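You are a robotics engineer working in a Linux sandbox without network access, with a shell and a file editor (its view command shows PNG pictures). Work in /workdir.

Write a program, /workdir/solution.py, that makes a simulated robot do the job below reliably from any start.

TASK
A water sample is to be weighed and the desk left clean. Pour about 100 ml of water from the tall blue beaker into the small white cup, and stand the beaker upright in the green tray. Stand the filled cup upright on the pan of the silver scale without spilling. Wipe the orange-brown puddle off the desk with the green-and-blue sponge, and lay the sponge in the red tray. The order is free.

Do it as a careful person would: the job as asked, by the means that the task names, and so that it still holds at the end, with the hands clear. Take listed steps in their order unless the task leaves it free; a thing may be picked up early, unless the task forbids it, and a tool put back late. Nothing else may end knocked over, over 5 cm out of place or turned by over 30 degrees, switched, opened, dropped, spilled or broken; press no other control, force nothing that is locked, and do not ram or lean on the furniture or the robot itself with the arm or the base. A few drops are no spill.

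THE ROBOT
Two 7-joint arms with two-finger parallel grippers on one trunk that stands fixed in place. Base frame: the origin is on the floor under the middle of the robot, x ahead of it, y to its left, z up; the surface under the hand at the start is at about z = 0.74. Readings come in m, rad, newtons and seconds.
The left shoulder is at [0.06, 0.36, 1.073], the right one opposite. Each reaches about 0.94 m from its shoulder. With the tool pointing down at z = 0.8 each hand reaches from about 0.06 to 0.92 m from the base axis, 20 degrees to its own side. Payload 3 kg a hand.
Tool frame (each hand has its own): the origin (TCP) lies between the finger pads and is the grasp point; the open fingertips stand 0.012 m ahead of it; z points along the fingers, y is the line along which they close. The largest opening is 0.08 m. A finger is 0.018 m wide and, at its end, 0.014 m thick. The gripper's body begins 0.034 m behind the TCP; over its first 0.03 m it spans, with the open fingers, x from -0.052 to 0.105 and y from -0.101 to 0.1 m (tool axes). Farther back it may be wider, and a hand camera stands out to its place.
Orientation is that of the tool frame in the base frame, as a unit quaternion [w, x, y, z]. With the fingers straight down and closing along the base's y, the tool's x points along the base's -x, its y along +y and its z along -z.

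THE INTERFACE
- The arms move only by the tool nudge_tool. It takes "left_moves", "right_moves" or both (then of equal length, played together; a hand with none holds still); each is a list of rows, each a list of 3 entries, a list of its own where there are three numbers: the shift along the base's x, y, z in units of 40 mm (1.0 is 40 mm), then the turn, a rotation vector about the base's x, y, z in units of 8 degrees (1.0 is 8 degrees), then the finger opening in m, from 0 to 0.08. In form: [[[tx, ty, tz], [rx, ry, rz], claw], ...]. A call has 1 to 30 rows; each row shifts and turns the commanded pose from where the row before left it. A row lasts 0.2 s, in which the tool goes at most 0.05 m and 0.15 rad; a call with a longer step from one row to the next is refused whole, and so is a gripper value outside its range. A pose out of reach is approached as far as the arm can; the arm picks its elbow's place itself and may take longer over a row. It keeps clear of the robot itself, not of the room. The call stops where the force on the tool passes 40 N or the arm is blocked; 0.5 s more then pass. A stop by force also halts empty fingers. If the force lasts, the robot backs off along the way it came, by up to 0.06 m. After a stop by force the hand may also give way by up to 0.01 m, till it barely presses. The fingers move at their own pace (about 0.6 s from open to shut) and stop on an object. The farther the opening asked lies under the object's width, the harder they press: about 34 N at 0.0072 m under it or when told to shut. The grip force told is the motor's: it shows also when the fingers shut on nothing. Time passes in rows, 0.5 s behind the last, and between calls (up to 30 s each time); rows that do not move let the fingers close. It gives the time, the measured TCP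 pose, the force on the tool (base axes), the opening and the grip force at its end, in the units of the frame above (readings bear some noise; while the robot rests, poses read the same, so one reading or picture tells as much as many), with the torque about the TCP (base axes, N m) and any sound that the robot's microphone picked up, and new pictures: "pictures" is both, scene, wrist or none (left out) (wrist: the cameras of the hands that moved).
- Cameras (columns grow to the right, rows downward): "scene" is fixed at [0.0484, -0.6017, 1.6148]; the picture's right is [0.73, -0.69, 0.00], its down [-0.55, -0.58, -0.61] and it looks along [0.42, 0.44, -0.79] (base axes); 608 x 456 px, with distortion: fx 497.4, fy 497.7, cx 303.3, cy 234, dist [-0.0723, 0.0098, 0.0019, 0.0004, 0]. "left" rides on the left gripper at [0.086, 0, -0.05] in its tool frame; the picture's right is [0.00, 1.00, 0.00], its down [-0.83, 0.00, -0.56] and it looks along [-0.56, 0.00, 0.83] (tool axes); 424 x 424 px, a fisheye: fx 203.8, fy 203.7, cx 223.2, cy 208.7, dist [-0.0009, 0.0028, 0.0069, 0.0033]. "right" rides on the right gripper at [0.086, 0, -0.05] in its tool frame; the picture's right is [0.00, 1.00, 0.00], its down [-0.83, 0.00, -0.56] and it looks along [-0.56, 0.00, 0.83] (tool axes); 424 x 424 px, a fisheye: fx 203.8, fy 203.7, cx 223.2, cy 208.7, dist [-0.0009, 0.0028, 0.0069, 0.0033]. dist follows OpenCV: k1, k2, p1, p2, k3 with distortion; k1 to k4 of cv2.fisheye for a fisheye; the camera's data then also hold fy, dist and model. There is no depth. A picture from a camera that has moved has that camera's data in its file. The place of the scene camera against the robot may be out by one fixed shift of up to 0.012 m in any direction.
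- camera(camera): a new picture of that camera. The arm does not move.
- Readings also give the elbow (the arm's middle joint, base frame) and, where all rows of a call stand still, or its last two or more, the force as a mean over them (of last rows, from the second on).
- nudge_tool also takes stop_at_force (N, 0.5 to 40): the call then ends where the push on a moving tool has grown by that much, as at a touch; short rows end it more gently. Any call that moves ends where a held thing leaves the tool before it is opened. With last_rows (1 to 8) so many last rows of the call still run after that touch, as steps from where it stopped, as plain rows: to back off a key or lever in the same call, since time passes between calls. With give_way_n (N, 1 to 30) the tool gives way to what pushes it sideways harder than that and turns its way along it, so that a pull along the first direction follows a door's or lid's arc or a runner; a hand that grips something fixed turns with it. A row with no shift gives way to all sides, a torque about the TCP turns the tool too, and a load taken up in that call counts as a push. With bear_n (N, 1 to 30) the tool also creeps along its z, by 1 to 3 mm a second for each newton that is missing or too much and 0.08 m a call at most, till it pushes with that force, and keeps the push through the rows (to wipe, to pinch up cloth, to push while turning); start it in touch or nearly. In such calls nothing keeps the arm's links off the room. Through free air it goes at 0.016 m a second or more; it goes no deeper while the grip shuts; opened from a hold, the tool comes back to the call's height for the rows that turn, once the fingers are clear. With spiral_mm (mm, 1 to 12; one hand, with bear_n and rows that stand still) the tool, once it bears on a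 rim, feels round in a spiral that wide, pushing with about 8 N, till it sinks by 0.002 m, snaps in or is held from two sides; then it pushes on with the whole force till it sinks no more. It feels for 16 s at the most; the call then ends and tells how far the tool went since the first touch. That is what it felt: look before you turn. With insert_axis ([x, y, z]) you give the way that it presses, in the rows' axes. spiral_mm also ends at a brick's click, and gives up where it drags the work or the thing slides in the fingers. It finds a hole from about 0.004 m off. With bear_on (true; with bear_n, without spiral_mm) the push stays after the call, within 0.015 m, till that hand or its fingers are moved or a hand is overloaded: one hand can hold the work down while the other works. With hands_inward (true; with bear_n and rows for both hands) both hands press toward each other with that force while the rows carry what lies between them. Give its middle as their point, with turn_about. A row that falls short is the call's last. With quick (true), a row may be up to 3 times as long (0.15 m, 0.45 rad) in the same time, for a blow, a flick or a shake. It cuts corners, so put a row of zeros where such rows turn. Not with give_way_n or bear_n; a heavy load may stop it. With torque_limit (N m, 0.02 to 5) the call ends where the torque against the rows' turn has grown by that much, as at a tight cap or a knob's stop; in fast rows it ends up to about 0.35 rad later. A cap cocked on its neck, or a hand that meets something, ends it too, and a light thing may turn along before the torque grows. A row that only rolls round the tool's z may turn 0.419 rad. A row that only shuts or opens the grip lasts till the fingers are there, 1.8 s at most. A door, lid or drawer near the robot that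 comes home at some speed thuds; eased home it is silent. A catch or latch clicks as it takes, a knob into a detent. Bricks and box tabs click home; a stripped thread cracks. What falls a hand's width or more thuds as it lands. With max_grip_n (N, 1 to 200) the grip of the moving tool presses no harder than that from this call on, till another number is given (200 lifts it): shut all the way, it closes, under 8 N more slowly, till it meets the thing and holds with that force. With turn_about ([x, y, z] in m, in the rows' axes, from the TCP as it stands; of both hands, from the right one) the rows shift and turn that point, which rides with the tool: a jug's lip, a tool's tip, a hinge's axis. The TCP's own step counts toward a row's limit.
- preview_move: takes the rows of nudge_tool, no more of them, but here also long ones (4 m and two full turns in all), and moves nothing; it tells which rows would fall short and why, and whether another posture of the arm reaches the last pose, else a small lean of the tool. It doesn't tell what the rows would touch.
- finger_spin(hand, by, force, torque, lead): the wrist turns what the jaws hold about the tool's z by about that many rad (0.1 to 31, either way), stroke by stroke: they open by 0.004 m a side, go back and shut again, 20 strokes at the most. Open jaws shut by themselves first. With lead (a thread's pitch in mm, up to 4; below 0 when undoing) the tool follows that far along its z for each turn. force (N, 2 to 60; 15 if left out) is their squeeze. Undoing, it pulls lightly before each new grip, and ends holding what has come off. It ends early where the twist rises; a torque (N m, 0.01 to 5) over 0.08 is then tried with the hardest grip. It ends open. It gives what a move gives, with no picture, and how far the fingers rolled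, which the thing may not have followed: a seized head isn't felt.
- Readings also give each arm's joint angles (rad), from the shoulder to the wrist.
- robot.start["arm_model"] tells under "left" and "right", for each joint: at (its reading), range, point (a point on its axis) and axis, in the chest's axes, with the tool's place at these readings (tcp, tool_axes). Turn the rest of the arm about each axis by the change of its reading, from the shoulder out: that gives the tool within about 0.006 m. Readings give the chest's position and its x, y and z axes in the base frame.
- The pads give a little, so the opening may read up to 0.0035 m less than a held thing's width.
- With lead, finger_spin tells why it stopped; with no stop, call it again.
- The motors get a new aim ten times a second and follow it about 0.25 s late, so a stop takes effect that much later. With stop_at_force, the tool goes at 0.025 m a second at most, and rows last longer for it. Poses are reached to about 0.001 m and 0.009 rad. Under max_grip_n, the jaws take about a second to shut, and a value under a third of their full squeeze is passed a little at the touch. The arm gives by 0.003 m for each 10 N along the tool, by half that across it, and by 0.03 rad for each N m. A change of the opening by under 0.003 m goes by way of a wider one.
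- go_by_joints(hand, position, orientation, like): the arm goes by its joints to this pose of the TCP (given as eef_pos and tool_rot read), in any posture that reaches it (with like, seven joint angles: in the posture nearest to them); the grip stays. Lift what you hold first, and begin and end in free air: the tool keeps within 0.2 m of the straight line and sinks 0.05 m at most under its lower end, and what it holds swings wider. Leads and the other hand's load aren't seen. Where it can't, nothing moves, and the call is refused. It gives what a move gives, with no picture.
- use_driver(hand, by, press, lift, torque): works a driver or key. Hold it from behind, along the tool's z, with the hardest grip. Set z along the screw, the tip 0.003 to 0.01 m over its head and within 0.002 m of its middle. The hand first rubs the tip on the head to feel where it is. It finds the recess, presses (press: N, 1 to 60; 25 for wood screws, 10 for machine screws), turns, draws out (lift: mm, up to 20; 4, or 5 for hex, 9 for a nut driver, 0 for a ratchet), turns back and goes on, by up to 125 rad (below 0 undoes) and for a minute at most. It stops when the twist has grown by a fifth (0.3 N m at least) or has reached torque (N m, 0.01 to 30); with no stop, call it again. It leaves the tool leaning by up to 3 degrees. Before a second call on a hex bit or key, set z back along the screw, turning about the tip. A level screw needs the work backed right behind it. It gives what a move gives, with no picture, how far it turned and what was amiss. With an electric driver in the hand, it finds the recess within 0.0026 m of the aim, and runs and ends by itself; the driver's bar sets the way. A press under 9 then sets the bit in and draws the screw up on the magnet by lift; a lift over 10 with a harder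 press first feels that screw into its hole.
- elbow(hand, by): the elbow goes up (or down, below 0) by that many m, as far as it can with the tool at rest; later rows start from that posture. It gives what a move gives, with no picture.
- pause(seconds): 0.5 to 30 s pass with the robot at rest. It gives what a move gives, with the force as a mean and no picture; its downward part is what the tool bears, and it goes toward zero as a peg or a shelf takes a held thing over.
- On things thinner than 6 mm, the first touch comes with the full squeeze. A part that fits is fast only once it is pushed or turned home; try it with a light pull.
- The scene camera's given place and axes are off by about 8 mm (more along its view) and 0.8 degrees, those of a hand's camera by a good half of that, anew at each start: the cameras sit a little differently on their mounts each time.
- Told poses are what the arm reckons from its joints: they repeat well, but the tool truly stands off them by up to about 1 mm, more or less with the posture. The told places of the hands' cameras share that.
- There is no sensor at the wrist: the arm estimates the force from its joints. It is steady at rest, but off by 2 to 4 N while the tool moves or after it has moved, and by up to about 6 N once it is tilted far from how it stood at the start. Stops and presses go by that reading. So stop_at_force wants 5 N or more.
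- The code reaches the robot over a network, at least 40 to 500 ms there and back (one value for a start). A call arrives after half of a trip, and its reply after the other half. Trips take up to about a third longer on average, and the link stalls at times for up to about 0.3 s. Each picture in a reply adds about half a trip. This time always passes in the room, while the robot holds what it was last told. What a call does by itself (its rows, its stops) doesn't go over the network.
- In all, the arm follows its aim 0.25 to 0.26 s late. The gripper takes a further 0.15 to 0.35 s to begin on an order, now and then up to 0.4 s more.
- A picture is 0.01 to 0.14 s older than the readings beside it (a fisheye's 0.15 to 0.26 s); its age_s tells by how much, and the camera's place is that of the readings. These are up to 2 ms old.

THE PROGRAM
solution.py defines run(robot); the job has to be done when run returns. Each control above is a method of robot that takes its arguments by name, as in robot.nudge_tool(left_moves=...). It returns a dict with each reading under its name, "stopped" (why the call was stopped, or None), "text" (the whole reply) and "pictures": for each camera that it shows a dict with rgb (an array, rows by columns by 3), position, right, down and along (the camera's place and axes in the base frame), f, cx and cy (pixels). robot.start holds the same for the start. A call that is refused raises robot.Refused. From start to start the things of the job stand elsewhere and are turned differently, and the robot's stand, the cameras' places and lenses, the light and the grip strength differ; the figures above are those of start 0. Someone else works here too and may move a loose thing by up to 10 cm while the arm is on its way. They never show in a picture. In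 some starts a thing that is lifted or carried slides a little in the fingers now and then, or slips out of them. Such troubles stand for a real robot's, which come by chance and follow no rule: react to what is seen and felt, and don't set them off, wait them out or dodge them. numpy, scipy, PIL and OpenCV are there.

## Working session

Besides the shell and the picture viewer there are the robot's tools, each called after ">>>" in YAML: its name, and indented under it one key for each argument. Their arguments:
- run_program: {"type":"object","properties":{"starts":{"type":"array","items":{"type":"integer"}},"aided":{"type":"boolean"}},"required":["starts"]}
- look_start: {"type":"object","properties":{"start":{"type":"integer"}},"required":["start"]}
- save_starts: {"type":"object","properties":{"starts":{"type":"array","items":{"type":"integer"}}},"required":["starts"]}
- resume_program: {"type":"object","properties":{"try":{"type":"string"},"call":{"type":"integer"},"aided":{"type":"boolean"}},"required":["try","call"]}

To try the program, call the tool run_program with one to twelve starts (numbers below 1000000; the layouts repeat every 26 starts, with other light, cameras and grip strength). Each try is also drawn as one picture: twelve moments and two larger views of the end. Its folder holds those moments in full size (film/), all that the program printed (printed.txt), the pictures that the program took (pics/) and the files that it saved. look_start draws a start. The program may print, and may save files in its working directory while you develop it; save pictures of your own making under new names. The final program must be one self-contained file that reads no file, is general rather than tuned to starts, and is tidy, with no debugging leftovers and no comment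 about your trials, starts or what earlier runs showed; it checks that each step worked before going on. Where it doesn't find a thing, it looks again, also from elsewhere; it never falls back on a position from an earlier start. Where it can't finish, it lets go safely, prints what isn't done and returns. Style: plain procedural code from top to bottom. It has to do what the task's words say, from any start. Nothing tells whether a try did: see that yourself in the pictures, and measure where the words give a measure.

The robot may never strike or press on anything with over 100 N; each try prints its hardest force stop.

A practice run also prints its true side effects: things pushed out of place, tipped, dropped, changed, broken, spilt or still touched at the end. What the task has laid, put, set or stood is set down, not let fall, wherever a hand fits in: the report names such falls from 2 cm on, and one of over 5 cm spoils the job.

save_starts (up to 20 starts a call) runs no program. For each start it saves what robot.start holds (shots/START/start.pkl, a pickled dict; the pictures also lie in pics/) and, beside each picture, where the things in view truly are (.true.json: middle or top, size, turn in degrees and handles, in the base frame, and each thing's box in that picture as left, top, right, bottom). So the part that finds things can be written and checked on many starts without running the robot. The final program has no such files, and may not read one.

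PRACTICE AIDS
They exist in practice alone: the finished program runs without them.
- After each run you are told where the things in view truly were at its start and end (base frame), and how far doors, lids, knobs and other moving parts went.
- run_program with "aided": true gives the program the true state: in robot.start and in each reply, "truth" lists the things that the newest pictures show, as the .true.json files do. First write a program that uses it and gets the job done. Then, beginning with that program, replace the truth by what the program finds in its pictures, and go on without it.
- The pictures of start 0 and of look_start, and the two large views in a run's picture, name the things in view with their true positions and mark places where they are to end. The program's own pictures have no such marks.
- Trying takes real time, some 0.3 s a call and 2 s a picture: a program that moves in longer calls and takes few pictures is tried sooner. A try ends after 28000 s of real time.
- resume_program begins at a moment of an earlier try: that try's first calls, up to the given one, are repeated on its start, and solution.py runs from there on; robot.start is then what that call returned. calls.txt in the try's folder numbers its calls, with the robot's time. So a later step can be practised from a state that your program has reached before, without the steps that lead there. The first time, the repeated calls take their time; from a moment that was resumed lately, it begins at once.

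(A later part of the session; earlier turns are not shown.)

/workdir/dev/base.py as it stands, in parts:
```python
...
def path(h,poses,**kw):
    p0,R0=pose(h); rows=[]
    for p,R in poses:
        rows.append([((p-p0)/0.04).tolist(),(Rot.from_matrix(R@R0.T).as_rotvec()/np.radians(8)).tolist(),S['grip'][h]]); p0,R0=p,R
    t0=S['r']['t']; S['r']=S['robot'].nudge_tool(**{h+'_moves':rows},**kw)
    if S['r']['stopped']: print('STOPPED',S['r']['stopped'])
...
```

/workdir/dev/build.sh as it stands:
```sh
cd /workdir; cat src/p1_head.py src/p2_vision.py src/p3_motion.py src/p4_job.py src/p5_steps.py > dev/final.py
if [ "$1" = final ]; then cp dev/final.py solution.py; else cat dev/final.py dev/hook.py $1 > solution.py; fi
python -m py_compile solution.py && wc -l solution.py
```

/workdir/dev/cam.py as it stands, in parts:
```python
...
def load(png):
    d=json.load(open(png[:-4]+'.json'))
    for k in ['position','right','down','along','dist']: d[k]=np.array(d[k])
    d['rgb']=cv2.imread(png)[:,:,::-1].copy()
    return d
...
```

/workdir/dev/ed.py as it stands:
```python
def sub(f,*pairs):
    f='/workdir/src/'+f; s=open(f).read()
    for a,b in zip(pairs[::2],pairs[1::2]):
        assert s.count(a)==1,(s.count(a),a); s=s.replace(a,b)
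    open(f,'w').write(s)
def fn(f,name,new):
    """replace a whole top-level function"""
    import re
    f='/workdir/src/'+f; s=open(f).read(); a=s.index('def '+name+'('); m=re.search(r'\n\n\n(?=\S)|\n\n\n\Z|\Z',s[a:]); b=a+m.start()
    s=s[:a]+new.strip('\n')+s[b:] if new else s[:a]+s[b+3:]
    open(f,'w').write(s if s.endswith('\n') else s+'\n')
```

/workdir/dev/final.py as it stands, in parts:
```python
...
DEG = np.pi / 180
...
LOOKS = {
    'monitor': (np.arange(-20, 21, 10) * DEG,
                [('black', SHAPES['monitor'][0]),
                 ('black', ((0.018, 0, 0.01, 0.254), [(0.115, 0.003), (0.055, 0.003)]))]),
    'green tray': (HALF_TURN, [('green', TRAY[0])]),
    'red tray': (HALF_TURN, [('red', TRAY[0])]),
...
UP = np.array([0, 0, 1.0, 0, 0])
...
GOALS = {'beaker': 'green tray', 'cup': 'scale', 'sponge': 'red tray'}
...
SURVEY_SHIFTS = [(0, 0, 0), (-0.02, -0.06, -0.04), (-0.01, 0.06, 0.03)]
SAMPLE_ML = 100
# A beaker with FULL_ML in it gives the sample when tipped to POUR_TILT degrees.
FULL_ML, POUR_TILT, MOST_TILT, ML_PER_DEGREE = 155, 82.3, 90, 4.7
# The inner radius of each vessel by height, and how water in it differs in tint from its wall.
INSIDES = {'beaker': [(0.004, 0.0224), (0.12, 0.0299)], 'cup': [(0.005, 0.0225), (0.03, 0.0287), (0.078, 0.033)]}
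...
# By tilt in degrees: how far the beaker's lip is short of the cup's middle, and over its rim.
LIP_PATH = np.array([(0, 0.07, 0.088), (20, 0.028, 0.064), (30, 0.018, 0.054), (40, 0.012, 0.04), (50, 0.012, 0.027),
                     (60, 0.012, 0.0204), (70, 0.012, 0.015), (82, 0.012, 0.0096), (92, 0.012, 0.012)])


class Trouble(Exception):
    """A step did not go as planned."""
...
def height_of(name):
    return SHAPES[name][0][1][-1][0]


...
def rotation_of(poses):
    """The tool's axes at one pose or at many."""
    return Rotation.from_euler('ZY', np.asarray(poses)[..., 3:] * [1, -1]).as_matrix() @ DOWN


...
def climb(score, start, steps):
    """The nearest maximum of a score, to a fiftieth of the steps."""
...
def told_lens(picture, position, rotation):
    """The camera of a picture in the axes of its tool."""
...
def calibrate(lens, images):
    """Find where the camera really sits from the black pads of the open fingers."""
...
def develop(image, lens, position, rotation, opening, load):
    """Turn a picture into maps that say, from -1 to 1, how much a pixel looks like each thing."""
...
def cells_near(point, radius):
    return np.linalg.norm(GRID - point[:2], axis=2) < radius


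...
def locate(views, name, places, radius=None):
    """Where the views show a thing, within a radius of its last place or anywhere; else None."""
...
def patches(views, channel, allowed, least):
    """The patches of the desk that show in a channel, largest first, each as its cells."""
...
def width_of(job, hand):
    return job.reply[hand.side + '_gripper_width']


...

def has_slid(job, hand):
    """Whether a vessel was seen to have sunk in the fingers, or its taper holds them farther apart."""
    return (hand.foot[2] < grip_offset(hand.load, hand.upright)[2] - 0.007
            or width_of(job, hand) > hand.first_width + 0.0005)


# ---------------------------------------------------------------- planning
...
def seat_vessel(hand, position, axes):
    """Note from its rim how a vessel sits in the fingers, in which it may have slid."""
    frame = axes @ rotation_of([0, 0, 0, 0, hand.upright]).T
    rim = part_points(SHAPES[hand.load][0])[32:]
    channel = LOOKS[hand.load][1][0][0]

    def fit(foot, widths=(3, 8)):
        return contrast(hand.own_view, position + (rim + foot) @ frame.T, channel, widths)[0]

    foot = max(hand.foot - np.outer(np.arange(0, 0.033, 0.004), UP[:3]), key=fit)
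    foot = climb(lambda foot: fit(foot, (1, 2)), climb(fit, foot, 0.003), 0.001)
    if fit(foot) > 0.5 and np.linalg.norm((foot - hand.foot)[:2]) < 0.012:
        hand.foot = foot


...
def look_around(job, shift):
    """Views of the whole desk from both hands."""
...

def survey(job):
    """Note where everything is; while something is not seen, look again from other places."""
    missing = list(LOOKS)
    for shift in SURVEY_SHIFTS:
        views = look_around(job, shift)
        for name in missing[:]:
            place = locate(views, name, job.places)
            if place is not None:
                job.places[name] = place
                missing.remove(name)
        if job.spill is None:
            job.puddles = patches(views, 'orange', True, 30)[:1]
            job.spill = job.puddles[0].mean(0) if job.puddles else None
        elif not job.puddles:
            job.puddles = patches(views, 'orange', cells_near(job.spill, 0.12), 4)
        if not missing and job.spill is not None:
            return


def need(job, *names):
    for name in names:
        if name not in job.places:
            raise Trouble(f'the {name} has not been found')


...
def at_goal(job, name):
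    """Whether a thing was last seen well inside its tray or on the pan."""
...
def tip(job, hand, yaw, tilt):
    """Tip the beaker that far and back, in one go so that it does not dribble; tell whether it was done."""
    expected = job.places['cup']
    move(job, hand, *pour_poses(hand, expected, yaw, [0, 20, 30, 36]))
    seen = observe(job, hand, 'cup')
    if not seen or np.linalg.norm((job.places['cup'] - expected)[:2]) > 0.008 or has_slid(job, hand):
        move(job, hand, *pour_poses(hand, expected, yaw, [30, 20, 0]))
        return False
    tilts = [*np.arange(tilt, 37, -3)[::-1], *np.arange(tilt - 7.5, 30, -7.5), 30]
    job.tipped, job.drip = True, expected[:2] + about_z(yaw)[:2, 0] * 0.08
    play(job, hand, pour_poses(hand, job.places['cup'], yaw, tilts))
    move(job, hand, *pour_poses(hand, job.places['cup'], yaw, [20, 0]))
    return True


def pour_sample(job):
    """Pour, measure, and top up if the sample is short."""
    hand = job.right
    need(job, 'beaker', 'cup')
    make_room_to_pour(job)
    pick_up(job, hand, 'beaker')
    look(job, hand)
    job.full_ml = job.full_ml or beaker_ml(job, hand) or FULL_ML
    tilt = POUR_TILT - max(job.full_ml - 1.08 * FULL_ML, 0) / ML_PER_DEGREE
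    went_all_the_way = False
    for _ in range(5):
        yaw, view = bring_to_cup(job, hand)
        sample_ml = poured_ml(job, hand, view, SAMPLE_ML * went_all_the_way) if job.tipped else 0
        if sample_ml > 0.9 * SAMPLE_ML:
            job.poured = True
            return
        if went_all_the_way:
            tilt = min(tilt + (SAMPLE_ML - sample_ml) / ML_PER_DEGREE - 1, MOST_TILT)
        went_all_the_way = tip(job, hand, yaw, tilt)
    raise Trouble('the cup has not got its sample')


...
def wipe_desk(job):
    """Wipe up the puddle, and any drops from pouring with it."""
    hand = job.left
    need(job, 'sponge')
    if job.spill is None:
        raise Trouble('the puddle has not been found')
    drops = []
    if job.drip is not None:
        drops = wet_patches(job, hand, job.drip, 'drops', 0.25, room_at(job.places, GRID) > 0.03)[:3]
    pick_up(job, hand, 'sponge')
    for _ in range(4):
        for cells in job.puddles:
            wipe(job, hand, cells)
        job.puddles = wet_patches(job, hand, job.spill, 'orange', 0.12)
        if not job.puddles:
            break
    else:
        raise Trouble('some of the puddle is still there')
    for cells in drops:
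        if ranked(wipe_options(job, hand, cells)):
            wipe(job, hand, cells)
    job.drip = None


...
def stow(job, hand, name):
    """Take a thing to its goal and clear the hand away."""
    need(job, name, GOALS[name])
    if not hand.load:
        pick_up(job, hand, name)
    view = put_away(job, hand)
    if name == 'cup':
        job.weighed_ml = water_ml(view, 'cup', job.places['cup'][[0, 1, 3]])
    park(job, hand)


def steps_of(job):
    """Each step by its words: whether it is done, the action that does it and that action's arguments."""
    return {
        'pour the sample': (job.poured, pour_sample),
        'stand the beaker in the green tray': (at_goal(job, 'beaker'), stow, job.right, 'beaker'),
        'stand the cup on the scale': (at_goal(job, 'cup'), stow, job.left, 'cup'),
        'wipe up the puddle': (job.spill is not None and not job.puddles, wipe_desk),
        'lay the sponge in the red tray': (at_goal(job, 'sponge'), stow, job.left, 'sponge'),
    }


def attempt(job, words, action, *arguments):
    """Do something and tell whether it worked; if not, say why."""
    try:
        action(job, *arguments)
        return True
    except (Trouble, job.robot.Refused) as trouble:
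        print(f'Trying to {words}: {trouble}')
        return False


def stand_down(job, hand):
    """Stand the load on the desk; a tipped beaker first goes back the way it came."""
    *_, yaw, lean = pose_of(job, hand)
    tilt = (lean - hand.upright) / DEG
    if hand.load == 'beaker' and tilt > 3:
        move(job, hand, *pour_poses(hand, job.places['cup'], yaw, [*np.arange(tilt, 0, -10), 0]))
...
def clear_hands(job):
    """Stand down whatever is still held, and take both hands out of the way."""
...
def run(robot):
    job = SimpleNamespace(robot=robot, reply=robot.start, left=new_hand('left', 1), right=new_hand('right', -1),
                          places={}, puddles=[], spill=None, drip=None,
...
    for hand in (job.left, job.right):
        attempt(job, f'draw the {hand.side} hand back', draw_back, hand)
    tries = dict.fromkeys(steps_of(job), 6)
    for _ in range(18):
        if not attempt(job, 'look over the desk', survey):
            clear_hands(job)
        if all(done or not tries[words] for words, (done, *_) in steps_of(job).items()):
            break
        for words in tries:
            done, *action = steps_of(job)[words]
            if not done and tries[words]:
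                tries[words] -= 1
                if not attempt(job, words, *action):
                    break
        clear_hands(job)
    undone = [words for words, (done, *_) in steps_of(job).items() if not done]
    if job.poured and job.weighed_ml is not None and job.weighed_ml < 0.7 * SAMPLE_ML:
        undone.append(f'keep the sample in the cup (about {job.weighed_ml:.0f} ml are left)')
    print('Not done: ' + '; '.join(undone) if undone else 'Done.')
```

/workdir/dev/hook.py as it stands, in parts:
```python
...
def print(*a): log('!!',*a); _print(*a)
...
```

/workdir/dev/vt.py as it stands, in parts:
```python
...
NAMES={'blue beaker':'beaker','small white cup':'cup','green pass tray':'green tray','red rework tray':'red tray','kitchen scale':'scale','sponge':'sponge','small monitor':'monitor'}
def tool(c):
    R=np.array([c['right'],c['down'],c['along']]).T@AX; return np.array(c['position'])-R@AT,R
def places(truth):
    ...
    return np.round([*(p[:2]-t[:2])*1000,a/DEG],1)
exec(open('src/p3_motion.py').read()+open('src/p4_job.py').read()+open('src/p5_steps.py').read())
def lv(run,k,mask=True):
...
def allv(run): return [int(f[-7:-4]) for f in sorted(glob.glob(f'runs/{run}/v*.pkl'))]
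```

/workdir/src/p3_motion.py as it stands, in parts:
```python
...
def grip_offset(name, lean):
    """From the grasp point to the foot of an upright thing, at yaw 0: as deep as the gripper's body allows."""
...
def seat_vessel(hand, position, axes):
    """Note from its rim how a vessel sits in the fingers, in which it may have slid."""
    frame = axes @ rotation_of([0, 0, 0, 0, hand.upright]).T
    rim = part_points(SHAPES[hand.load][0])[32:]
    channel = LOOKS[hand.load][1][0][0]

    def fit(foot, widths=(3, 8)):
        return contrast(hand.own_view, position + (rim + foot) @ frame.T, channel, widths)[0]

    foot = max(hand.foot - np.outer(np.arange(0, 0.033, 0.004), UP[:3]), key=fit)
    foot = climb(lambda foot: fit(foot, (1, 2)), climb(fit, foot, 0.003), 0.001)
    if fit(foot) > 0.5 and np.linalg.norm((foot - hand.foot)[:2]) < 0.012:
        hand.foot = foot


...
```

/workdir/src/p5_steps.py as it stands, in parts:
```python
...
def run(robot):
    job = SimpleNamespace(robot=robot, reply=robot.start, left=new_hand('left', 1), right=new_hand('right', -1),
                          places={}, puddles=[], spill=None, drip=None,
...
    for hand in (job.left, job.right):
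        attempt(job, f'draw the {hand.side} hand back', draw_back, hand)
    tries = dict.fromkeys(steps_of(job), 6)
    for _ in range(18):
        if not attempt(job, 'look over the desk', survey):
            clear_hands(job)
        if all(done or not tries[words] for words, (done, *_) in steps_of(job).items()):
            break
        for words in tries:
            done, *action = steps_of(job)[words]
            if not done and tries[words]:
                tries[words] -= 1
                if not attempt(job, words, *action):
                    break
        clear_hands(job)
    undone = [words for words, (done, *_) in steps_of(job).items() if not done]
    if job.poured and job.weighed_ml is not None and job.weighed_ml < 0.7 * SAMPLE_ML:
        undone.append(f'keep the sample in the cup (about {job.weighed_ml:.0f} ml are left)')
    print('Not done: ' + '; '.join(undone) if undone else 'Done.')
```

```bash
cd /workdir/src; cat > /tmp/e.py <<'E'
from ed import *
sub('p3_motion.py',"""    foot = max(hand.foot - np.outer(np.arange(0, 0.033, 0.004), UP[:3]), key=fit)
""","""    slides = np.mgrid[-24:25:4, 0:1, -32:1:4].reshape(3, -1).T / 1000
    foot = max(grip_offset(hand.load, hand.upright) + slides, key=fit)
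""","if fit(foot) > 0.5 and np.linalg.norm((foot - hand.foot)[:2]) < 0.012:","if fit(foot) > 0.5 and abs(foot[1]) < 0.008:")
E
PYTHONPATH=../dev:$PYTHONPATH python /tmp/e.py; cd ..; export PYTHONPATH=dev:$PYTHONPATH; cat > /tmp/s.py <<'E'
from vt import *
import json
rows={'cup':[],'beaker':[]}
for run in sorted(os.path.basename(r) for r in glob.glob('runs/04[0-4]*')+glob.glob('runs/03[5-6]*')):
    for k in allv(run):
        d=pickle.load(open(f'runs/{run}/v{k:03d}.pkl','rb'))
        if d['load'] not in INSIDES: continue
        v,d=lv(run,k); h=d['hand']; h.own_view=dict(v,free=np.ones_like(v['free'])); h.foot=f0=grip_offset(h.load,h.upright)
        t=time.time(); seat_vessel(h,d['position'],d['axes']); t=time.time()-t
        T=[t for t in d['truth'] or [] if NAMES.get(t['name'])==h.load]
        if not T: continue
        F=d['axes']@rotation_of([0,0,0,0,h.upright]).T
        true=(T[0]['centre']-d['position'])@F-[0,0,height_of(h.load)/2]-f0; est=h.foot-f0
        rows[h.load].append(np.r_[est,true]*1000)
        if h.foot is f0 or np.abs(est-true).max()>.006 or np.abs(est).max()>.006: print(run,k,h.load,'nofit' if h.foot is f0 else '',np.round(est*1000,1),np.round(true*1000,1),round(t,2))
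for n,r in rows.items():
    r=np.array(r); print(n,len(r),'est pct',np.round(np.percentile(r[:,:3],[1,10,50,90,99],axis=0).T,1).tolist())
# the sideways slide
f=sorted(glob.glob('runs/049_start313/pics/*right.png'))[-1]; c=json.load(open(f[:-3]+'json')); p,R=tool(c)
S=sorted(glob.glob('runs/045_start313/pics/0[0-3]*right.png'))[1:4]; rd=lambda f:cv2.imread(f)[:,:,::-1]
lens=calibrate(told_lens(c,p,R),[rd(s) for s in S]); v=develop(rd(f),lens,p,R,.0623,[])
h=SimpleNamespace(load='beaker',upright=-35*DEG,foot=grip_offset('beaker',-35*DEG),own_view=dict(v,free=np.ones_like(v['free']))); seat_vessel(h,p,R); print(f,np.round((h.foot-grip_offset('beaker',-35*DEG))*1000,1))
E
timeout 560 python /tmp/s.py
```

```text
040_start87 9 beaker  [ -0.3  -0.5 -10.9] [  0.3  -0.6 -11. ] 0.04
040_start87 10 beaker  [ -0.5  -0.2 -10.7] [  0.5  -0.9 -10.1] 0.04
040_start87 11 beaker  [ -0.   -0.3 -11.4] [  0.2  -0.  -10.6] 0.04
040_start87 12 beaker  [ -0.4  -0.1 -12.2] [ -3.3  -0.8 -10.3] 0.04
040_start87 13 beaker  [  0.4  -0.7 -13.1] [ -3.8  -0.9 -11. ] 0.04
040_start88 17 cup  [19.7  3.3 -0. ] [-4.6  0.3  0.3] 0.05
042_start91 19 cup  [ 4.7  1.  -2.3] [-1.9  0.5  0.4] 0.05
042_start92 32 cup nofit [0. 0. 0.] [-2.3 -0.7  1.6] 0.04
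043_start108 19 cup  [ 6.9  0.3 -1. ] [ 0.9 -0.1  0.2] 0.04
043_start113 18 cup  [ 0.7  1.5 -7.6] [-1.4  0.6 -7.4] 0.04
043_start114 19 cup  [23.6  0.7 -2.7] [-3.   0.5  0.6] 0.04
043_start115 15 beaker  [  2.3  -0.4 -10.6] [  2.9   0.2 -10.5] 0.04
043_start115 30 cup  [ 6.8  2.  -2.4] [-3.6 -0.4 -0.3] 0.04
043_start116 10 beaker  [ -1.4  -0.6 -10.8] [ -0.1  -3.5 -11.3] 0.04
043_start116 29 cup  [26.8  3.  -4.8] [1.2 0.4 1.1] 0.04
044_start117 22 beaker  [ -9.1  -0.1 -10.4] [ -8.    0.3 -10.9] 0.04
044_start117 23 beaker  [ -9.1  -0.1 -10.4] [ -8.    0.3 -10.9] 0.04
044_start126 15 beaker  [-0.7 -0.1 -9.5] [-0.5  0.3 -9.5] 0.04
044_start126 16 beaker  [-0.7  0.  -9.4] [-0.5  0.3 -9.5] 0.04
044_start126 36 cup  [ 2.5 -3.1  0.7] [-3.6 -0.4  0.5] 0.06
044_start126 37 cup  [ 7.2 -0.8  0. ] [-4.1 -0.6  1. ] 0.06
044_start129 32 cup  [ 6.7  0.1 -1.2] [-0.5  0.5  0.7] 0.05
cup 89 est pct [[-4.1, -1.2, 0.8, 4.9, 24.0], [-1.4, -0.4, 0.1, 1.3, 3.1], [-5.1, -2.4, -0.3, 0.5, 1.2]]
beaker 351 est pct [[-4.6, -1.6, -0.1, 0.6, 1.3], [-1.0, -0.5, -0.1, 0.3, 0.5], [-10.9, -1.1, -0.1, 0.8, 1.6]]
runs/049_start313/pics/057_right.png [-16.3  -0.1  -5.6]
```

```bash
cd /workdir/src; cat > /tmp/e.py <<'E'
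from ed import *
sub('p3_motion.py',"""    slides = np.mgrid[-24:25:4, 0:1, -32:1:4].reshape(3, -1).T / 1000
    foot = max(grip_offset(hand.load, hand.upright) + slides, key=fit)
""","""    aside = 24 if hand.load == 'beaker' else 0
    slides = np.mgrid[-aside:aside + 1:4, 0:1, -32:1:4].reshape(3, -1).T / 1000
    guess = max(grip_offset(hand.load, hand.upright) + slides, key=fit)
""","climb(fit, foot, 0.003)","climb(fit, guess, 0.003)",
"if fit(foot) > 0.5 and abs(foot[1]) < 0.008:","if fit(foot) > 0.5 and np.linalg.norm((foot - guess)[:2]) < 0.01:")
fn('p3_motion.py','has_slid','''
def has_slid(job, hand):
    """Whether a vessel was seen to have moved in the fingers, or its taper holds them farther apart."""
    aside, _, down = grip_offset(hand.load, hand.upright) - hand.foot
    return down > 0.007 or abs(aside) > 0.01 or width_of(job, hand) > hand.first_width + 0.0005
''')
sub('p1_head.py',"""LIP_PATH = np.array([(0, 0.07, 0.088), (20, 0.028, 0.064), (30, 0.018, 0.054), (40, 0.012, 0.04), (50, 0.012, 0.027),
                     (60, 0.012, 0.0204), (70, 0.012, 0.015), (82, 0.012, 0.0096), (92, 0.012, 0.012)])
""","""LIP_PATH = np.array([(0, 0.07, 0.088), (20, 0.036, 0.072), (30, 0.02, 0.066), (40, 0.012, 0.055), (50, 0.012, 0.043),
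                     (60, 0.012, 0.035), (70, 0.012, 0.028), (82, 0.012, 0.022), (92, 0.012, 0.022)])
""","""FULL_ML, POUR_TILT, MOST_TILT, ML_PER_DEGREE = 155, 82.3, 90, 4.7
""","""FULL_ML, DRY_TILT, POUR_TILT, MOST_TILT, ML_PER_DEGREE = 155, 44, 82.3, 90, 4.7
""","""# A beaker with FULL_ML in it gives the sample when tipped to POUR_TILT degrees.""",
"""# A beaker with FULL_ML in it loses nothing at DRY_TILT degrees and gives the sample at POUR_TILT.""")
fn('p4_job.py','need','')
fn('p4_job.py','survey','''
def survey(job):
    """Note where everything is; while something is not seen, look again from other places."""
    job.unseen = list(LOOKS)
    for shift in SURVEY_SHIFTS:
        views = look_around(job, shift)
        for name in job.unseen[:]:
            place = locate(views, name, job.places)
            if place is not None:
                job.places[name] = place
                job.unseen.remove(name)
        if job.spill is None:
            job.puddles = patches(views, 'orange', True, 30)[:1]
            job.spill = job.puddles[0].mean(0) if job.puddles else None
        elif not job.puddles:
            job.puddles = patches(views, 'orange', cells_near(job.spill, 0.12), 4)
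        if not job.unseen and job.spill is not None:
            return
''')
sub('p5_steps.py',"    need(job, 'beaker', 'cup')\n","","""    need(job, 'sponge')
    if job.spill is None:
        raise Trouble('the puddle has not been found')
""","","    need(job, name, GOALS[name])\n","",
"[0, 20, 30, 36]))","[0, 20, 30, DRY_TILT]))","np.arange(tilt, 37, -3)[::-1]","np.arange(tilt, DRY_TILT + 1, -3)[::-1]",
"places={}, puddles","places={}, unseen=list(LOOKS), puddles")
fn('p5_steps.py','steps_of','''
def steps_of(job):
    """Each step by its words: whether it is done, whether it can be tried, its action and that action's arguments."""
    def seen(*names):
        return not any(name in job.unseen for name in names)

    def stowing(hand, name, ready=True):
        return at_goal(job, name), ready and seen(name, GOALS[name]), stow, hand, name

    found = job.spill is not None
    return {
        'pour the sample': (job.poured, seen('beaker', 'cup'), pour_sample),
        'stand the beaker in the green tray': stowing(job.right, 'beaker'),
        'stand the filled cup on the scale': stowing(job.left, 'cup', job.poured),
        'wipe up the puddle': (found and not job.puddles, found and seen('sponge'), wipe_desk),
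        'lay the sponge in the red tray': stowing(job.left, 'sponge'),
    }


def next_step(job, tries):
    """The words and the action of the first step that is still worth a try; None if there is none."""
    for words, (done, possible, *action) in steps_of(job).items():
        if not done and possible and tries[words]:
            return words, *action
    return None
''')
s=open('p5_steps.py').read(); a=s.index("    tries = dict.fromkeys"); b=s.index("    undone = ")
s=s[:a]+'''    tries = dict.fromkeys(steps_of(job), 6)
    for _ in range(18):
        if attempt(job, 'look over the desk', survey) and not next_step(job, tries):
            break
        while step := next_step(job, tries):
            tries[step[0]] -= 1
            if not attempt(job, *step):
                break
        clear_hands(job)
'''+s[b:]
s=s.replace("""    print('Not done: ' +""","""    if job.unseen:
        print('Not seen: ' + ', '.join(job.unseen))
    print('Not done: ' +""")
open('p5_steps.py','w').write(s)
E
PYTHONPATH=../dev:$PYTHONPATH python /tmp/e.py; cd ..; python --version; sh dev/build.sh; python dev/lint.py; sed -n '/^def tip/,/^# ---.*wiping/p;/^def stow/,$p' dev/final.py
```

```text
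Python 3.13.15
1308 solution.py
unused local likely_places {'score'}
unused {'run'}
blank runs []
def tip(job, hand, yaw, tilt):
    """Tip the beaker that far and back, in one go so that it does not dribble; tell whether it was done."""
    expected = job.places['cup']
    move(job, hand, *pour_poses(hand, expected, yaw, [0, 20, 30, DRY_TILT]))
    seen = observe(job, hand, 'cup')
    if not seen or np.linalg.norm((job.places['cup'] - expected)[:2]) > 0.008 or has_slid(job, hand):
        move(job, hand, *pour_poses(hand, expected, yaw, [30, 20, 0]))
        return False
    tilts = [*np.arange(tilt, DRY_TILT + 1, -3)[::-1], *np.arange(tilt - 7.5, 30, -7.5), 30]
    job.tipped, job.drip = True, expected[:2] + about_z(yaw)[:2, 0] * 0.08
    play(job, hand, pour_poses(hand, job.places['cup'], yaw, tilts))
    move(job, hand, *pour_poses(hand, job.places['cup'], yaw, [20, 0]))
    return True


def pour_sample(job):
    """Pour, measure, and top up if the sample is short."""
    hand = job.right
    make_room_to_pour(job)
    pick_up(job, hand, 'beaker')
    look(job, hand)
    job.full_ml = job.full_ml or beaker_ml(job, hand) or FULL_ML
    tilt = POUR_TILT - max(job.full_ml - 1.08 * FULL_ML, 0) / ML_PER_DEGREE
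    went_all_the_way = False
    for _ in range(5):
        yaw, view = bring_to_cup(job, hand)
        sample_ml = poured_ml(job, hand, view, SAMPLE_ML * went_all_the_way) if job.tipped else 0
        if sample_ml > 0.9 * SAMPLE_ML:
            job.poured = True
            return
        if went_all_the_way:
            tilt = min(tilt + (SAMPLE_ML - sample_ml) / ML_PER_DEGREE - 1, MOST_TILT)
        went_all_the_way = tip(job, hand, yaw, tilt)
    raise Trouble('the cup has not got its sample')


# ---------------------------------------------------------------- wiping
def stow(job, hand, name):
    """Take a thing to its goal and clear the hand away."""
    if not hand.load:
        pick_up(job, hand, name)
    view = put_away(job, hand)
    if name == 'cup':
        job.weighed_ml = water_ml(view, 'cup', job.places['cup'][[0, 1, 3]])
    park(job, hand)


def steps_of(job):
    """Each step by its words: whether it is done, whether it can be tried, its action and that action's arguments."""
    def seen(*names):
        return not any(name in job.unseen for name in names)

    def stowing(hand, name, ready=True):
        return at_goal(job, name), ready and seen(name, GOALS[name]), stow, hand, name

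    found = job.spill is not None
    return {
        'pour the sample': (job.poured, seen('beaker', 'cup'), pour_sample),
        'stand the beaker in the green tray': stowing(job.right, 'beaker'),
        'stand the filled cup on the scale': stowing(job.left, 'cup', job.poured),
        'wipe up the puddle': (found and not job.puddles, found and seen('sponge'), wipe_desk),
        'lay the sponge in the red tray': stowing(job.left, 'sponge'),
    }


def next_step(job, tries):
    """The words and the action of the first step that is still worth a try; None if there is none."""
    for words, (done, possible, *action) in steps_of(job).items():
        if not done and possible and tries[words]:
            return words, *action
    return None


def attempt(job, words, action, *arguments):
    """Do something and tell whether it worked; if not, say why."""
    try:
        action(job, *arguments)
        return True
    except (Trouble, job.robot.Refused) as trouble:
        print(f'Trying to {words}: {trouble}')
        return False


def stand_down(job, hand):
    """Stand the load on the desk; a tipped beaker first goes back the way it came."""
    *_, yaw, lean = pose_of(job, hand)
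    tilt = (lean - hand.upright) / DEG
    if hand.load == 'beaker' and tilt > 3:
        move(job, hand, *pour_poses(hand, job.places['cup'], yaw, [*np.arange(tilt, 0, -10), 0]))
    put_on_desk(job, hand, free_spots(job, hand.load))


def clear_hands(job):
    """Stand down whatever is still held, and take both hands out of the way."""
    for hand in (job.left, job.right):
        if hand.load and holds(job, hand, hand.load):
            attempt(job, f'stand the {hand.load} down', stand_down, hand)
        attempt(job, f'open the {hand.side} hand', let_go, hand)
        attempt(job, f'take the {hand.side} hand away', park, hand)


def draw_back(job, hand):
    """Bring a hand from where it starts to its resting place, by way of the desk's near edge."""
    pose = pose_of(job, hand)
    move(job, hand, [min(pose[0], 0.4), *pose[1:]])
    park(job, hand)


def new_hand(side, sign):
    """The state of a hand; upright is the lean at which its load stands, foot the way from the TCP to its base."""
    return SimpleNamespace(side=side, sign=sign, shoulder=np.array([0.06, sign * 0.36, 1.073]),
                           opening=OPEN, yaw=0.0, lens=None,
                           load=None, upright=0.0, foot=None, first_width=None, own_view=None)


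def run(robot):
    job = SimpleNamespace(robot=robot, reply=robot.start, left=new_hand('left', 1), right=new_hand('right', -1),
                          places={}, unseen=list(LOOKS), puddles=[], spill=None, drip=None,
                          full_ml=None, cup_misses=0, tipped=False, poured=False, weighed_ml=None)
    for hand in (job.left, job.right):
        attempt(job, f'draw the {hand.side} hand back', draw_back, hand)
    tries = dict.fromkeys(steps_of(job), 6)
    for _ in range(18):
        if attempt(job, 'look over the desk', survey) and not next_step(job, tries):
            break
        while step := next_step(job, tries):
            tries[step[0]] -= 1
            if not attempt(job, *step):
                break
        clear_hands(job)
    undone = [words for words, (done, *_) in steps_of(job).items() if not done]
    if job.poured and job.weighed_ml is not None and job.weighed_ml < 0.7 * SAMPLE_ML:
        undone.append(f'keep the sample in the cup (about {job.weighed_ml:.0f} ml are left)')
    if job.unseen:
        print('Not seen: ' + ', '.join(job.unseen))
    print('Not done: ' + '; '.join(undone) if undone else 'Done.')
```

```bash
cd /workdir/src; cat > /tmp/e.py <<'E'
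from ed import *
sub('p4_job.py',"    job.unseen = list(LOOKS)\n","    unseen = list(LOOKS)\n","for name in job.unseen[:]:","for name in unseen[:]:",
"                job.unseen.remove(name)\n","                unseen.remove(name)\n        job.unseen = unseen\n","if not job.unseen and","if not unseen and")
fn('p5_steps.py','next_step','''
def next_step(job, tries):
    """The words and the action of the first step worth a try, if any; a held thing is put away before all else."""
    held = job.left.load or job.right.load
    for words, (done, possible, *action) in steps_of(job).items():
        if not done and possible and tries[words] and (not held or action[-1] == held):
            return words, *action
    return None
''')
sub('p5_steps.py',"""        if attempt(job, 'look over the desk', survey) and not next_step(job, tries):
            break
""","""        if not attempt(job, 'look over the desk', survey):
            clear_hands(job)
        elif not next_step(job, tries):
            break
""","""            return
        if went_all_the_way:
""","""            return
        if has_slid(job, hand):
            raise Trouble('the beaker is not held well enough for pouring')
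        if went_all_the_way:
""")
E
PYTHONPATH=../dev:$PYTHONPATH python /tmp/e.py; cd ..; sh dev/build.sh; python dev/lint.py; grep -h "wet drops" runs/04[2-4]*/log.txt | awk '{$1="";$2="";print}' | cut -c1-40 | sort | uniq -c
```

```text
1314 solution.py
unused local likely_places {'score'}
unused {'run'}
blank runs []
      1   wet drops [(11, [0.553, 0.144])]
      1   wet drops [(12, [0.564, 0.14])]
      1   wet drops [(12, [0.588, -0.118])]
      1   wet drops [(19, [0.414, -0.041])]
     26   wet drops []
```

>>> run_program:
  starts: [313,131,132,133,134,135,136,137,138,139,140,141]
  aided: true

```text
start 313: the program ran to its end; ended at 231 s after 149 calls; force stops 0; side effects: none; picture: runs/050_start313/film.png
truly, at the start (base frame, m): blue beaker middle [0.628, -0.303, 0.8], turned -153.0 degrees; small white cup middle [0.601, 0.031, 0.779], turned 36.0 degrees; green pass tray middle [0.401, -0.47, 0.752], turned -93.0 degrees; kitchen scale pan top [0.67, 0.22, 0.758], turned -90.0 degrees; sponge middle [0.426, 0.243, 0.756]; red rework tray middle [0.752, -0.01, 0.752], turned 90.0 degrees; small monitor middle [0.761, -0.354, 0.932], turned 90.0 degrees; kitchen scale middle [0.652, 0.22, 0.749], turned -90.0 degrees; kitchen scale tare button middle [0.566, 0.165, 0.759], slid to -0.0 (shut 0.0, open 0.002)
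truly, at the end (base frame, m): blue beaker middle [0.403, -0.47, 0.804], turned 136.0 degrees; small white cup middle [0.668, 0.22, 0.797], turned 40.0 degrees; green pass tray middle [0.401, -0.47, 0.752], turned -93.0 degrees; kitchen scale pan top [0.67, 0.22, 0.758], turned -90.0 degrees; sponge middle [0.753, 0.021, 0.76]; red rework tray middle [0.752, -0.01, 0.752], turned 90.0 degrees
truly, parts that move: kitchen scale tare button slides from 0 (shut) to 2 (open) mm: -0 at the start, -0 to -0 on the way, -0 at the end
Done.

start 131: the program ran to its end; ended at 294 s after 149 calls; force stops 0; side effects: none; picture: runs/050_start131/film.png
truly, at the start (base frame, m): blue beaker middle [0.628, -0.303, 0.8], turned -153.0 degrees; small white cup middle [0.601, 0.031, 0.779], turned 36.0 degrees; green pass tray middle [0.401, -0.47, 0.752], turned -93.0 degrees; kitchen scale pan top [0.67, 0.22, 0.758], turned -90.0 degrees; sponge middle [0.426, 0.243, 0.756]; red rework tray middle [0.752, -0.01, 0.752], turned 90.0 degrees; small monitor middle [0.761, -0.354, 0.932], turned 90.0 degrees; kitchen scale tare button middle [0.566, 0.165, 0.759], slid to -0.0 (shut 0.0, open 0.002); kitchen scale middle [0.652, 0.22, 0.749], turned -90.0 degrees
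truly, at the end (base frame, m): blue beaker middle [0.403, -0.469, 0.804], turned 139.0 degrees; small white cup middle [0.667, 0.219, 0.797], turned 39.0 degrees; green pass tray middle [0.401, -0.47, 0.752], turned -93.0 degrees; kitchen scale pan top [0.67, 0.22, 0.758], turned -90.0 degrees; sponge middle [0.753, 0.02, 0.76]; red rework tray middle [0.752, -0.01, 0.752], turned 90.0 degrees
truly, parts that move: kitchen scale tare button slides from 0 (shut) to 2 (open) mm: -0 at the start, -0 to -0 on the way, -0 at the end
Done.

start 132: the program ran to its end; ended at 295 s after 158 calls; force stops 0; side effects: none; picture: runs/050_start132/film.png
truly, at the start (base frame, m): blue beaker middle [0.471, -0.195, 0.8], turned -82.0 degrees; small white cup middle [0.613, 0.076, 0.779], turned 0.0 degrees; green pass tray middle [0.461, -0.447, 0.752], turned -52.0 degrees; kitchen scale pan top [0.702, 0.27, 0.758], turned -90.0 degrees; sponge middle [0.332, 0.373, 0.756]; red rework tray middle [0.784, 0.04, 0.752], turned 90.0 degrees; small monitor middle [0.794, -0.304, 0.932], turned 90.0 degrees; kitchen scale tare button middle [0.598, 0.215, 0.759], slid to -0.0 (shut 0.0, open 0.002); kitchen scale middle [0.684, 0.27, 0.749], turned -90.0 degrees
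truly, at the end (base frame, m): blue beaker middle [0.461, -0.446, 0.804], turned -11.0 degrees; small white cup middle [0.7, 0.27, 0.797], turned 4.0 degrees; green pass tray middle [0.461, -0.447, 0.752], turned -52.0 degrees; kitchen scale pan top [0.702, 0.27, 0.758], turned -90.0 degrees; sponge middle [0.789, 0.077, 0.76]; red rework tray middle [0.787, 0.034, 0.752], turned 88.0 degrees
truly, parts that move: kitchen scale tare button slides from 0 (shut) to 2 (open) mm: -0 at the start, -0 to -0 on the way, -0 at the end
Done.

start 133: the program ran to its end; ended at 300 s after 155 calls; force stops 0; side effects: none; picture: runs/050_start133/film.png
truly, at the start (base frame, m): blue beaker middle [0.503, -0.004, 0.8], turned 160.0 degrees; small white cup middle [0.469, 0.141, 0.779], turned -158.0 degrees; green pass tray middle [0.397, -0.304, 0.752], turned 50.0 degrees; kitchen scale pan top [0.568, 0.308, 0.758], turned -90.0 degrees; sponge middle [0.367, 0.268, 0.756]; red rework tray middle [0.65, 0.078, 0.752], turned 90.0 degrees; small monitor middle [0.659, -0.266, 0.932], turned 90.0 degrees; kitchen scale middle [0.55, 0.308, 0.749], turned -90.0 degrees; kitchen scale tare button middle [0.464, 0.253, 0.759], slid to -0.0 (shut 0.0, open 0.002); guide rail middle [0.778, -0.061, 0.751], turned 98.0 degrees
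truly, at the end (base frame, m): blue beaker middle [0.398, -0.305, 0.804], turned 145.0 degrees; small white cup middle [0.566, 0.307, 0.797], turned -151.0 degrees; green pass tray middle [0.397, -0.304, 0.752], turned 50.0 degrees; kitchen scale pan top [0.568, 0.308, 0.758], turned -90.0 degrees; sponge middle [0.651, 0.113, 0.76]; red rework tray middle [0.65, 0.078, 0.752], turned 90.0 degrees; small monitor middle [0.659, -0.266, 0.932], turned 90.0 degrees; kitchen scale tare button middle [0.464, 0.253, 0.759], slid to -0.0 (shut 0.0, open 0.002); kitchen scale middle [0.55, 0.308, 0.749], turned -90.0 degrees
truly, parts that move: kitchen scale tare button slides from 0 (shut) to 2 (open) mm: -0 at the start, -0 to -0 on the way, -0 at the end
Done.

start 134: the program ran to its end; ended at 256 s after 154 calls; force stops 0; side effects: none; picture: runs/050_start134/film.png
truly, at the start (base frame, m): blue beaker middle [0.401, -0.18, 0.8], turned -75.0 degrees; small white cup middle [0.543, -0.088, 0.779], turned -107.0 degrees; green pass tray middle [0.539, -0.41, 0.752], turned 145.0 degrees; kitchen scale pan top [0.663, 0.17, 0.758], turned -90.0 degrees; sponge middle [0.421, 0.078, 0.756]; red rework tray middle [0.745, -0.06, 0.752], turned 90.0 degrees; small monitor middle [0.755, -0.404, 0.932], turned 90.0 degrees; kitchen scale middle [0.645, 0.17, 0.749], turned -90.0 degrees; kitchen scale tare button middle [0.559, 0.115, 0.759], slid to -0.0 (shut 0.0, open 0.002)
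truly, at the end (base frame, m): blue beaker middle [0.537, -0.408, 0.804], turned 55.0 degrees; small white cup middle [0.661, 0.169, 0.797], turned -111.0 degrees; green pass tray middle [0.539, -0.41, 0.752], turned 145.0 degrees; kitchen scale pan top [0.663, 0.17, 0.758], turned -90.0 degrees; sponge middle [0.746, -0.029, 0.76]; red rework tray middle [0.745, -0.06, 0.752], turned 90.0 degrees; small monitor middle [0.755, -0.404, 0.932], turned 90.0 degrees
truly, parts that move: kitchen scale tare button slides from 0 (shut) to 2 (open) mm: -0 at the start, -0 to -0 on the way, -0 at the end
Done.

start 135: the program ran to its end; ended at 261 s after 154 calls; force stops 0; side effects: none; picture: runs/050_start135/film.png
truly, at the start (base frame, m): blue beaker middle [0.575, -0.23, 0.8], turned 37.0 degrees; small white cup middle [0.398, -0.139, 0.779], turned 81.0 degrees; green pass tray middle [0.402, -0.331, 0.752], turned -168.0 degrees; kitchen scale pan top [0.619, 0.22, 0.758], turned -90.0 degrees; sponge middle [0.52, 0.001, 0.756]; red rework tray middle [0.701, -0.01, 0.752], turned 90.0 degrees; small monitor middle [0.711, -0.354, 0.932], turned 90.0 degrees; kitchen scale tare button middle [0.515, 0.165, 0.759], slid to -0.0 (shut 0.0, open 0.002); kitchen scale middle [0.601, 0.22, 0.749], turned -90.0 degrees
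truly, at the end (base frame, m): blue beaker middle [0.404, -0.331, 0.804], turned -18.0 degrees; small white cup middle [0.619, 0.219, 0.797], turned 78.0 degrees; green pass tray middle [0.402, -0.331, 0.752], turned -168.0 degrees; kitchen scale pan top [0.619, 0.22, 0.758], turned -90.0 degrees; sponge middle [0.7, 0.02, 0.76]; red rework tray middle [0.701, -0.01, 0.752], turned 90.0 degrees; small monitor middle [0.711, -0.354, 0.932], turned 90.0 degrees
truly, parts that move: kitchen scale tare button slides from 0 (shut) to 2 (open) mm: -0 at the start, -0 to -0 on the way, -0 at the end
Done.

start 136: the program ran to its end; ended at 234 s after 148 calls; force stops 0; side effects: none; picture: runs/050_start136/film.png
truly, at the start (base frame, m): blue beaker middle [0.552, -0.158, 0.8], turned -148.0 degrees; small white cup middle [0.394, -0.198, 0.779], turned -38.0 degrees; green pass tray middle [0.418, -0.402, 0.752], turned 139.0 degrees; kitchen scale pan top [0.607, 0.22, 0.758], turned -90.0 degrees; sponge middle [0.403, 0.271, 0.756]; red rework tray middle [0.689, -0.01, 0.752], turned 90.0 degrees; small monitor middle [0.698, -0.354, 0.932], turned 90.0 degrees; kitchen scale middle [0.589, 0.22, 0.749], turned -90.0 degrees; kitchen scale tare button middle [0.503, 0.165, 0.759], slid to -0.0 (shut 0.0, open 0.002); wire spool middle [0.837, -0.004, 0.755], turned 90.0 degrees
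truly, at the end (base frame, m): blue beaker middle [0.417, -0.404, 0.804], turned 168.0 degrees; small white cup middle [0.605, 0.22, 0.797], turned -39.0 degrees; green pass tray middle [0.418, -0.402, 0.752], turned 139.0 degrees; kitchen scale pan top [0.607, 0.22, 0.758], turned -90.0 degrees; sponge middle [0.689, 0.024, 0.76]; red rework tray middle [0.689, -0.01, 0.752], turned 90.0 degrees; small monitor middle [0.698, -0.354, 0.932], turned 90.0 degrees
truly, parts that move: kitchen scale tare button slides from 0 (shut) to 2 (open) mm: -0 at the start, -0 to -0 on the way, -0 at the end
Done.

start 137: the program ran to its end; ended at 249 s after 148 calls; force stops 0; side effects: none; picture: runs/050_start137/film.png
truly, at the start (base frame, m): blue beaker middle [0.533, -0.207, 0.8], turned 177.0 degrees; small white cup middle [0.526, -0.06, 0.779], turned 52.0 degrees; green pass tray middle [0.376, -0.559, 0.752], turned -150.0 degrees; kitchen scale pan top [0.632, 0.17, 0.758], turned -90.0 degrees; sponge middle [0.376, 0.084, 0.756]; red rework tray middle [0.714, -0.06, 0.752], turned 90.0 degrees; small monitor middle [0.723, -0.404, 0.932], turned 90.0 degrees; kitchen scale tare button middle [0.528, 0.115, 0.759], slid to -0.0 (shut 0.0, open 0.002); kitchen scale middle [0.614, 0.17, 0.749], turned -90.0 degrees
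truly, at the end (base frame, m): blue beaker middle [0.376, -0.561, 0.804], turned 172.0 degrees; small white cup middle [0.63, 0.17, 0.797], turned 46.0 degrees; green pass tray middle [0.376, -0.559, 0.752], turned -150.0 degrees; kitchen scale pan top [0.632, 0.17, 0.758], turned -90.0 degrees; sponge middle [0.713, -0.029, 0.76]; red rework tray middle [0.714, -0.06, 0.752], turned 90.0 degrees; small monitor middle [0.723, -0.404, 0.932], turned 90.0 degrees
truly, parts that move: kitchen scale tare button slides from 0 (shut) to 2 (open) mm: -0 at the start, -0 to -0 on the way, -0 at the end
Done.

start 138: the program ran to its end; ended at 243 s after 147 calls; force stops 0; side effects: none; picture: runs/050_start138/film.png
truly, at the start (base frame, m): blue beaker middle [0.521, -0.137, 0.8], turned 154.0 degrees; small white cup middle [0.556, 0.076, 0.779], turned -180.0 degrees; green pass tray middle [0.358, -0.249, 0.752], turned -110.0 degrees; kitchen scale pan top [0.612, 0.22, 0.758], turned -90.0 degrees; sponge middle [0.306, 0.167, 0.756]; red rework tray middle [0.694, -0.01, 0.752], turned 90.0 degrees; small monitor middle [0.703, -0.354, 0.932], turned 90.0 degrees; kitchen scale middle [0.594, 0.22, 0.749], turned -90.0 degrees; kitchen scale tare button middle [0.508, 0.165, 0.759], slid to -0.0 (shut 0.0, open 0.002)
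truly, at the end (base frame, m): blue beaker middle [0.356, -0.247, 0.804], turned 180.0 degrees; small white cup middle [0.609, 0.222, 0.797], turned -179.0 degrees; green pass tray middle [0.358, -0.249, 0.752], turned -110.0 degrees; kitchen scale pan top [0.612, 0.22, 0.758], turned -90.0 degrees; sponge middle [0.695, 0.022, 0.76]; red rework tray middle [0.694, -0.01, 0.752], turned 90.0 degrees; small monitor middle [0.703, -0.354, 0.932], turned 90.0 degrees
truly, parts that move: kitchen scale tare button slides from 0 (shut) to 2 (open) mm: -0 at the start, -0 to -0 on the way, -0 at the end
Done.

start 139: the program ran to its end; ended at 264 s after 154 calls; force stops 0; side effects: none; picture: runs/050_start139/film.png
truly, at the start (base frame, m): blue beaker middle [0.491, -0.245, 0.8], turned -8.0 degrees; small white cup middle [0.49, -0.121, 0.779], turned -81.0 degrees; green pass tray middle [0.403, -0.407, 0.752], turned -159.0 degrees; kitchen scale pan top [0.568, 0.208, 0.758], turned -90.0 degrees; sponge middle [0.367, 0.127, 0.756]; red rework tray middle [0.776, 0.162, 0.752], turned 92.0 degrees; small monitor middle [0.659, -0.366, 0.932], turned 90.0 degrees; kitchen scale tare button middle [0.464, 0.153, 0.759], slid to -0.0 (shut 0.0, open 0.002); kitchen scale middle [0.55, 0.208, 0.749], turned -90.0 degrees; guide rail middle [0.778, -0.161, 0.751], turned 98.0 degrees; wire spool middle [0.798, -0.016, 0.755], turned 90.0 degrees
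truly, at the end (base frame, m): blue beaker middle [0.401, -0.41, 0.804], turned -12.0 degrees; small white cup middle [0.567, 0.208, 0.797], turned -79.0 degrees; green pass tray middle [0.403, -0.407, 0.752], turned -159.0 degrees; kitchen scale pan top [0.568, 0.208, 0.758], turned -90.0 degrees; sponge middle [0.777, 0.192, 0.76]; red rework tray middle [0.776, 0.162, 0.752], turned 92.0 degrees; small monitor middle [0.659, -0.366, 0.932], turned 90.0 degrees
truly, parts that move: kitchen scale tare button slides from 0 (shut) to 2 (open) mm: -0 at the start, -0 to -0 on the way, -0 at the end
Done.

start 140: the program ran to its end; ended at 259 s after 154 calls; force stops 0; side effects: none; picture: runs/050_start140/film.png
truly, at the start (base frame, m): blue beaker middle [0.558, -0.372, 0.8], turned -62.0 degrees; small white cup middle [0.594, -0.203, 0.779], turned 116.0 degrees; green pass tray middle [0.364, -0.431, 0.752], turned 74.0 degrees; kitchen scale pan top [0.652, 0.22, 0.758], turned -90.0 degrees; sponge middle [0.485, -0.053, 0.756]; red rework tray middle [0.703, 0.03, 0.752], turned -177.0 degrees; small monitor middle [0.744, -0.354, 0.932], turned 90.0 degrees; kitchen scale tare button middle [0.548, 0.165, 0.759], slid to -0.0 (shut 0.0, open 0.002); kitchen scale middle [0.634, 0.22, 0.749], turned -90.0 degrees; wire spool middle [0.883, -0.004, 0.755], turned 90.0 degrees
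truly, at the end (base frame, m): blue beaker middle [0.366, -0.432, 0.804], turned -121.0 degrees; small white cup middle [0.648, 0.222, 0.797], turned 118.0 degrees; green pass tray middle [0.364, -0.431, 0.752], turned 74.0 degrees; kitchen scale pan top [0.652, 0.22, 0.758], turned -90.0 degrees; sponge middle [0.688, 0.028, 0.76]; red rework tray middle [0.703, 0.03, 0.752], turned -177.0 degrees; small monitor middle [0.744, -0.354, 0.932], turned 90.0 degrees
truly, parts that move: kitchen scale tare button slides from 0 (shut) to 2 (open) mm: -0 at the start, -0 to -0 on the way, -0 at the end
Done.

start 141: the program ran to its end; ended at 236 s after 148 calls; force stops 0; side effects: none; picture: runs/050_start141/film.png
truly, at the start (base frame, m): blue beaker middle [0.474, -0.005, 0.8], turned -71.0 degrees; small white cup middle [0.476, -0.108, 0.779], turned -26.0 degrees; green pass tray middle [0.32, -0.498, 0.752], turned -22.0 degrees; kitchen scale pan top [0.568, 0.208, 0.758], turned -90.0 degrees; sponge middle [0.355, 0.154, 0.756]; red rework tray middle [0.643, 0.026, 0.752], turned -3.0 degrees; small monitor middle [0.659, -0.366, 0.932], turned 90.0 degrees; kitchen scale tare button middle [0.464, 0.153, 0.759], slid to -0.0 (shut 0.0, open 0.002); kitchen scale middle [0.55, 0.208, 0.749], turned -90.0 degrees; guide rail middle [0.778, -0.161, 0.751], turned 98.0 degrees
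truly, at the end (base frame, m): blue beaker middle [0.32, -0.499, 0.804], turned -95.0 degrees; small white cup middle [0.566, 0.209, 0.797], turned -25.0 degrees; green pass tray middle [0.32, -0.498, 0.752], turned -22.0 degrees; kitchen scale pan top [0.568, 0.208, 0.758], turned -90.0 degrees; sponge middle [0.612, 0.028, 0.76]; red rework tray middle [0.643, 0.026, 0.752], turned -3.0 degrees; small monitor middle [0.659, -0.366, 0.932], turned 90.0 degrees
truly, parts that move: kitchen scale tare button slides from 0 (shut) to 2 (open) mm: -0 at the start, -0 to -0 on the way, -0 at the end
Done.
```

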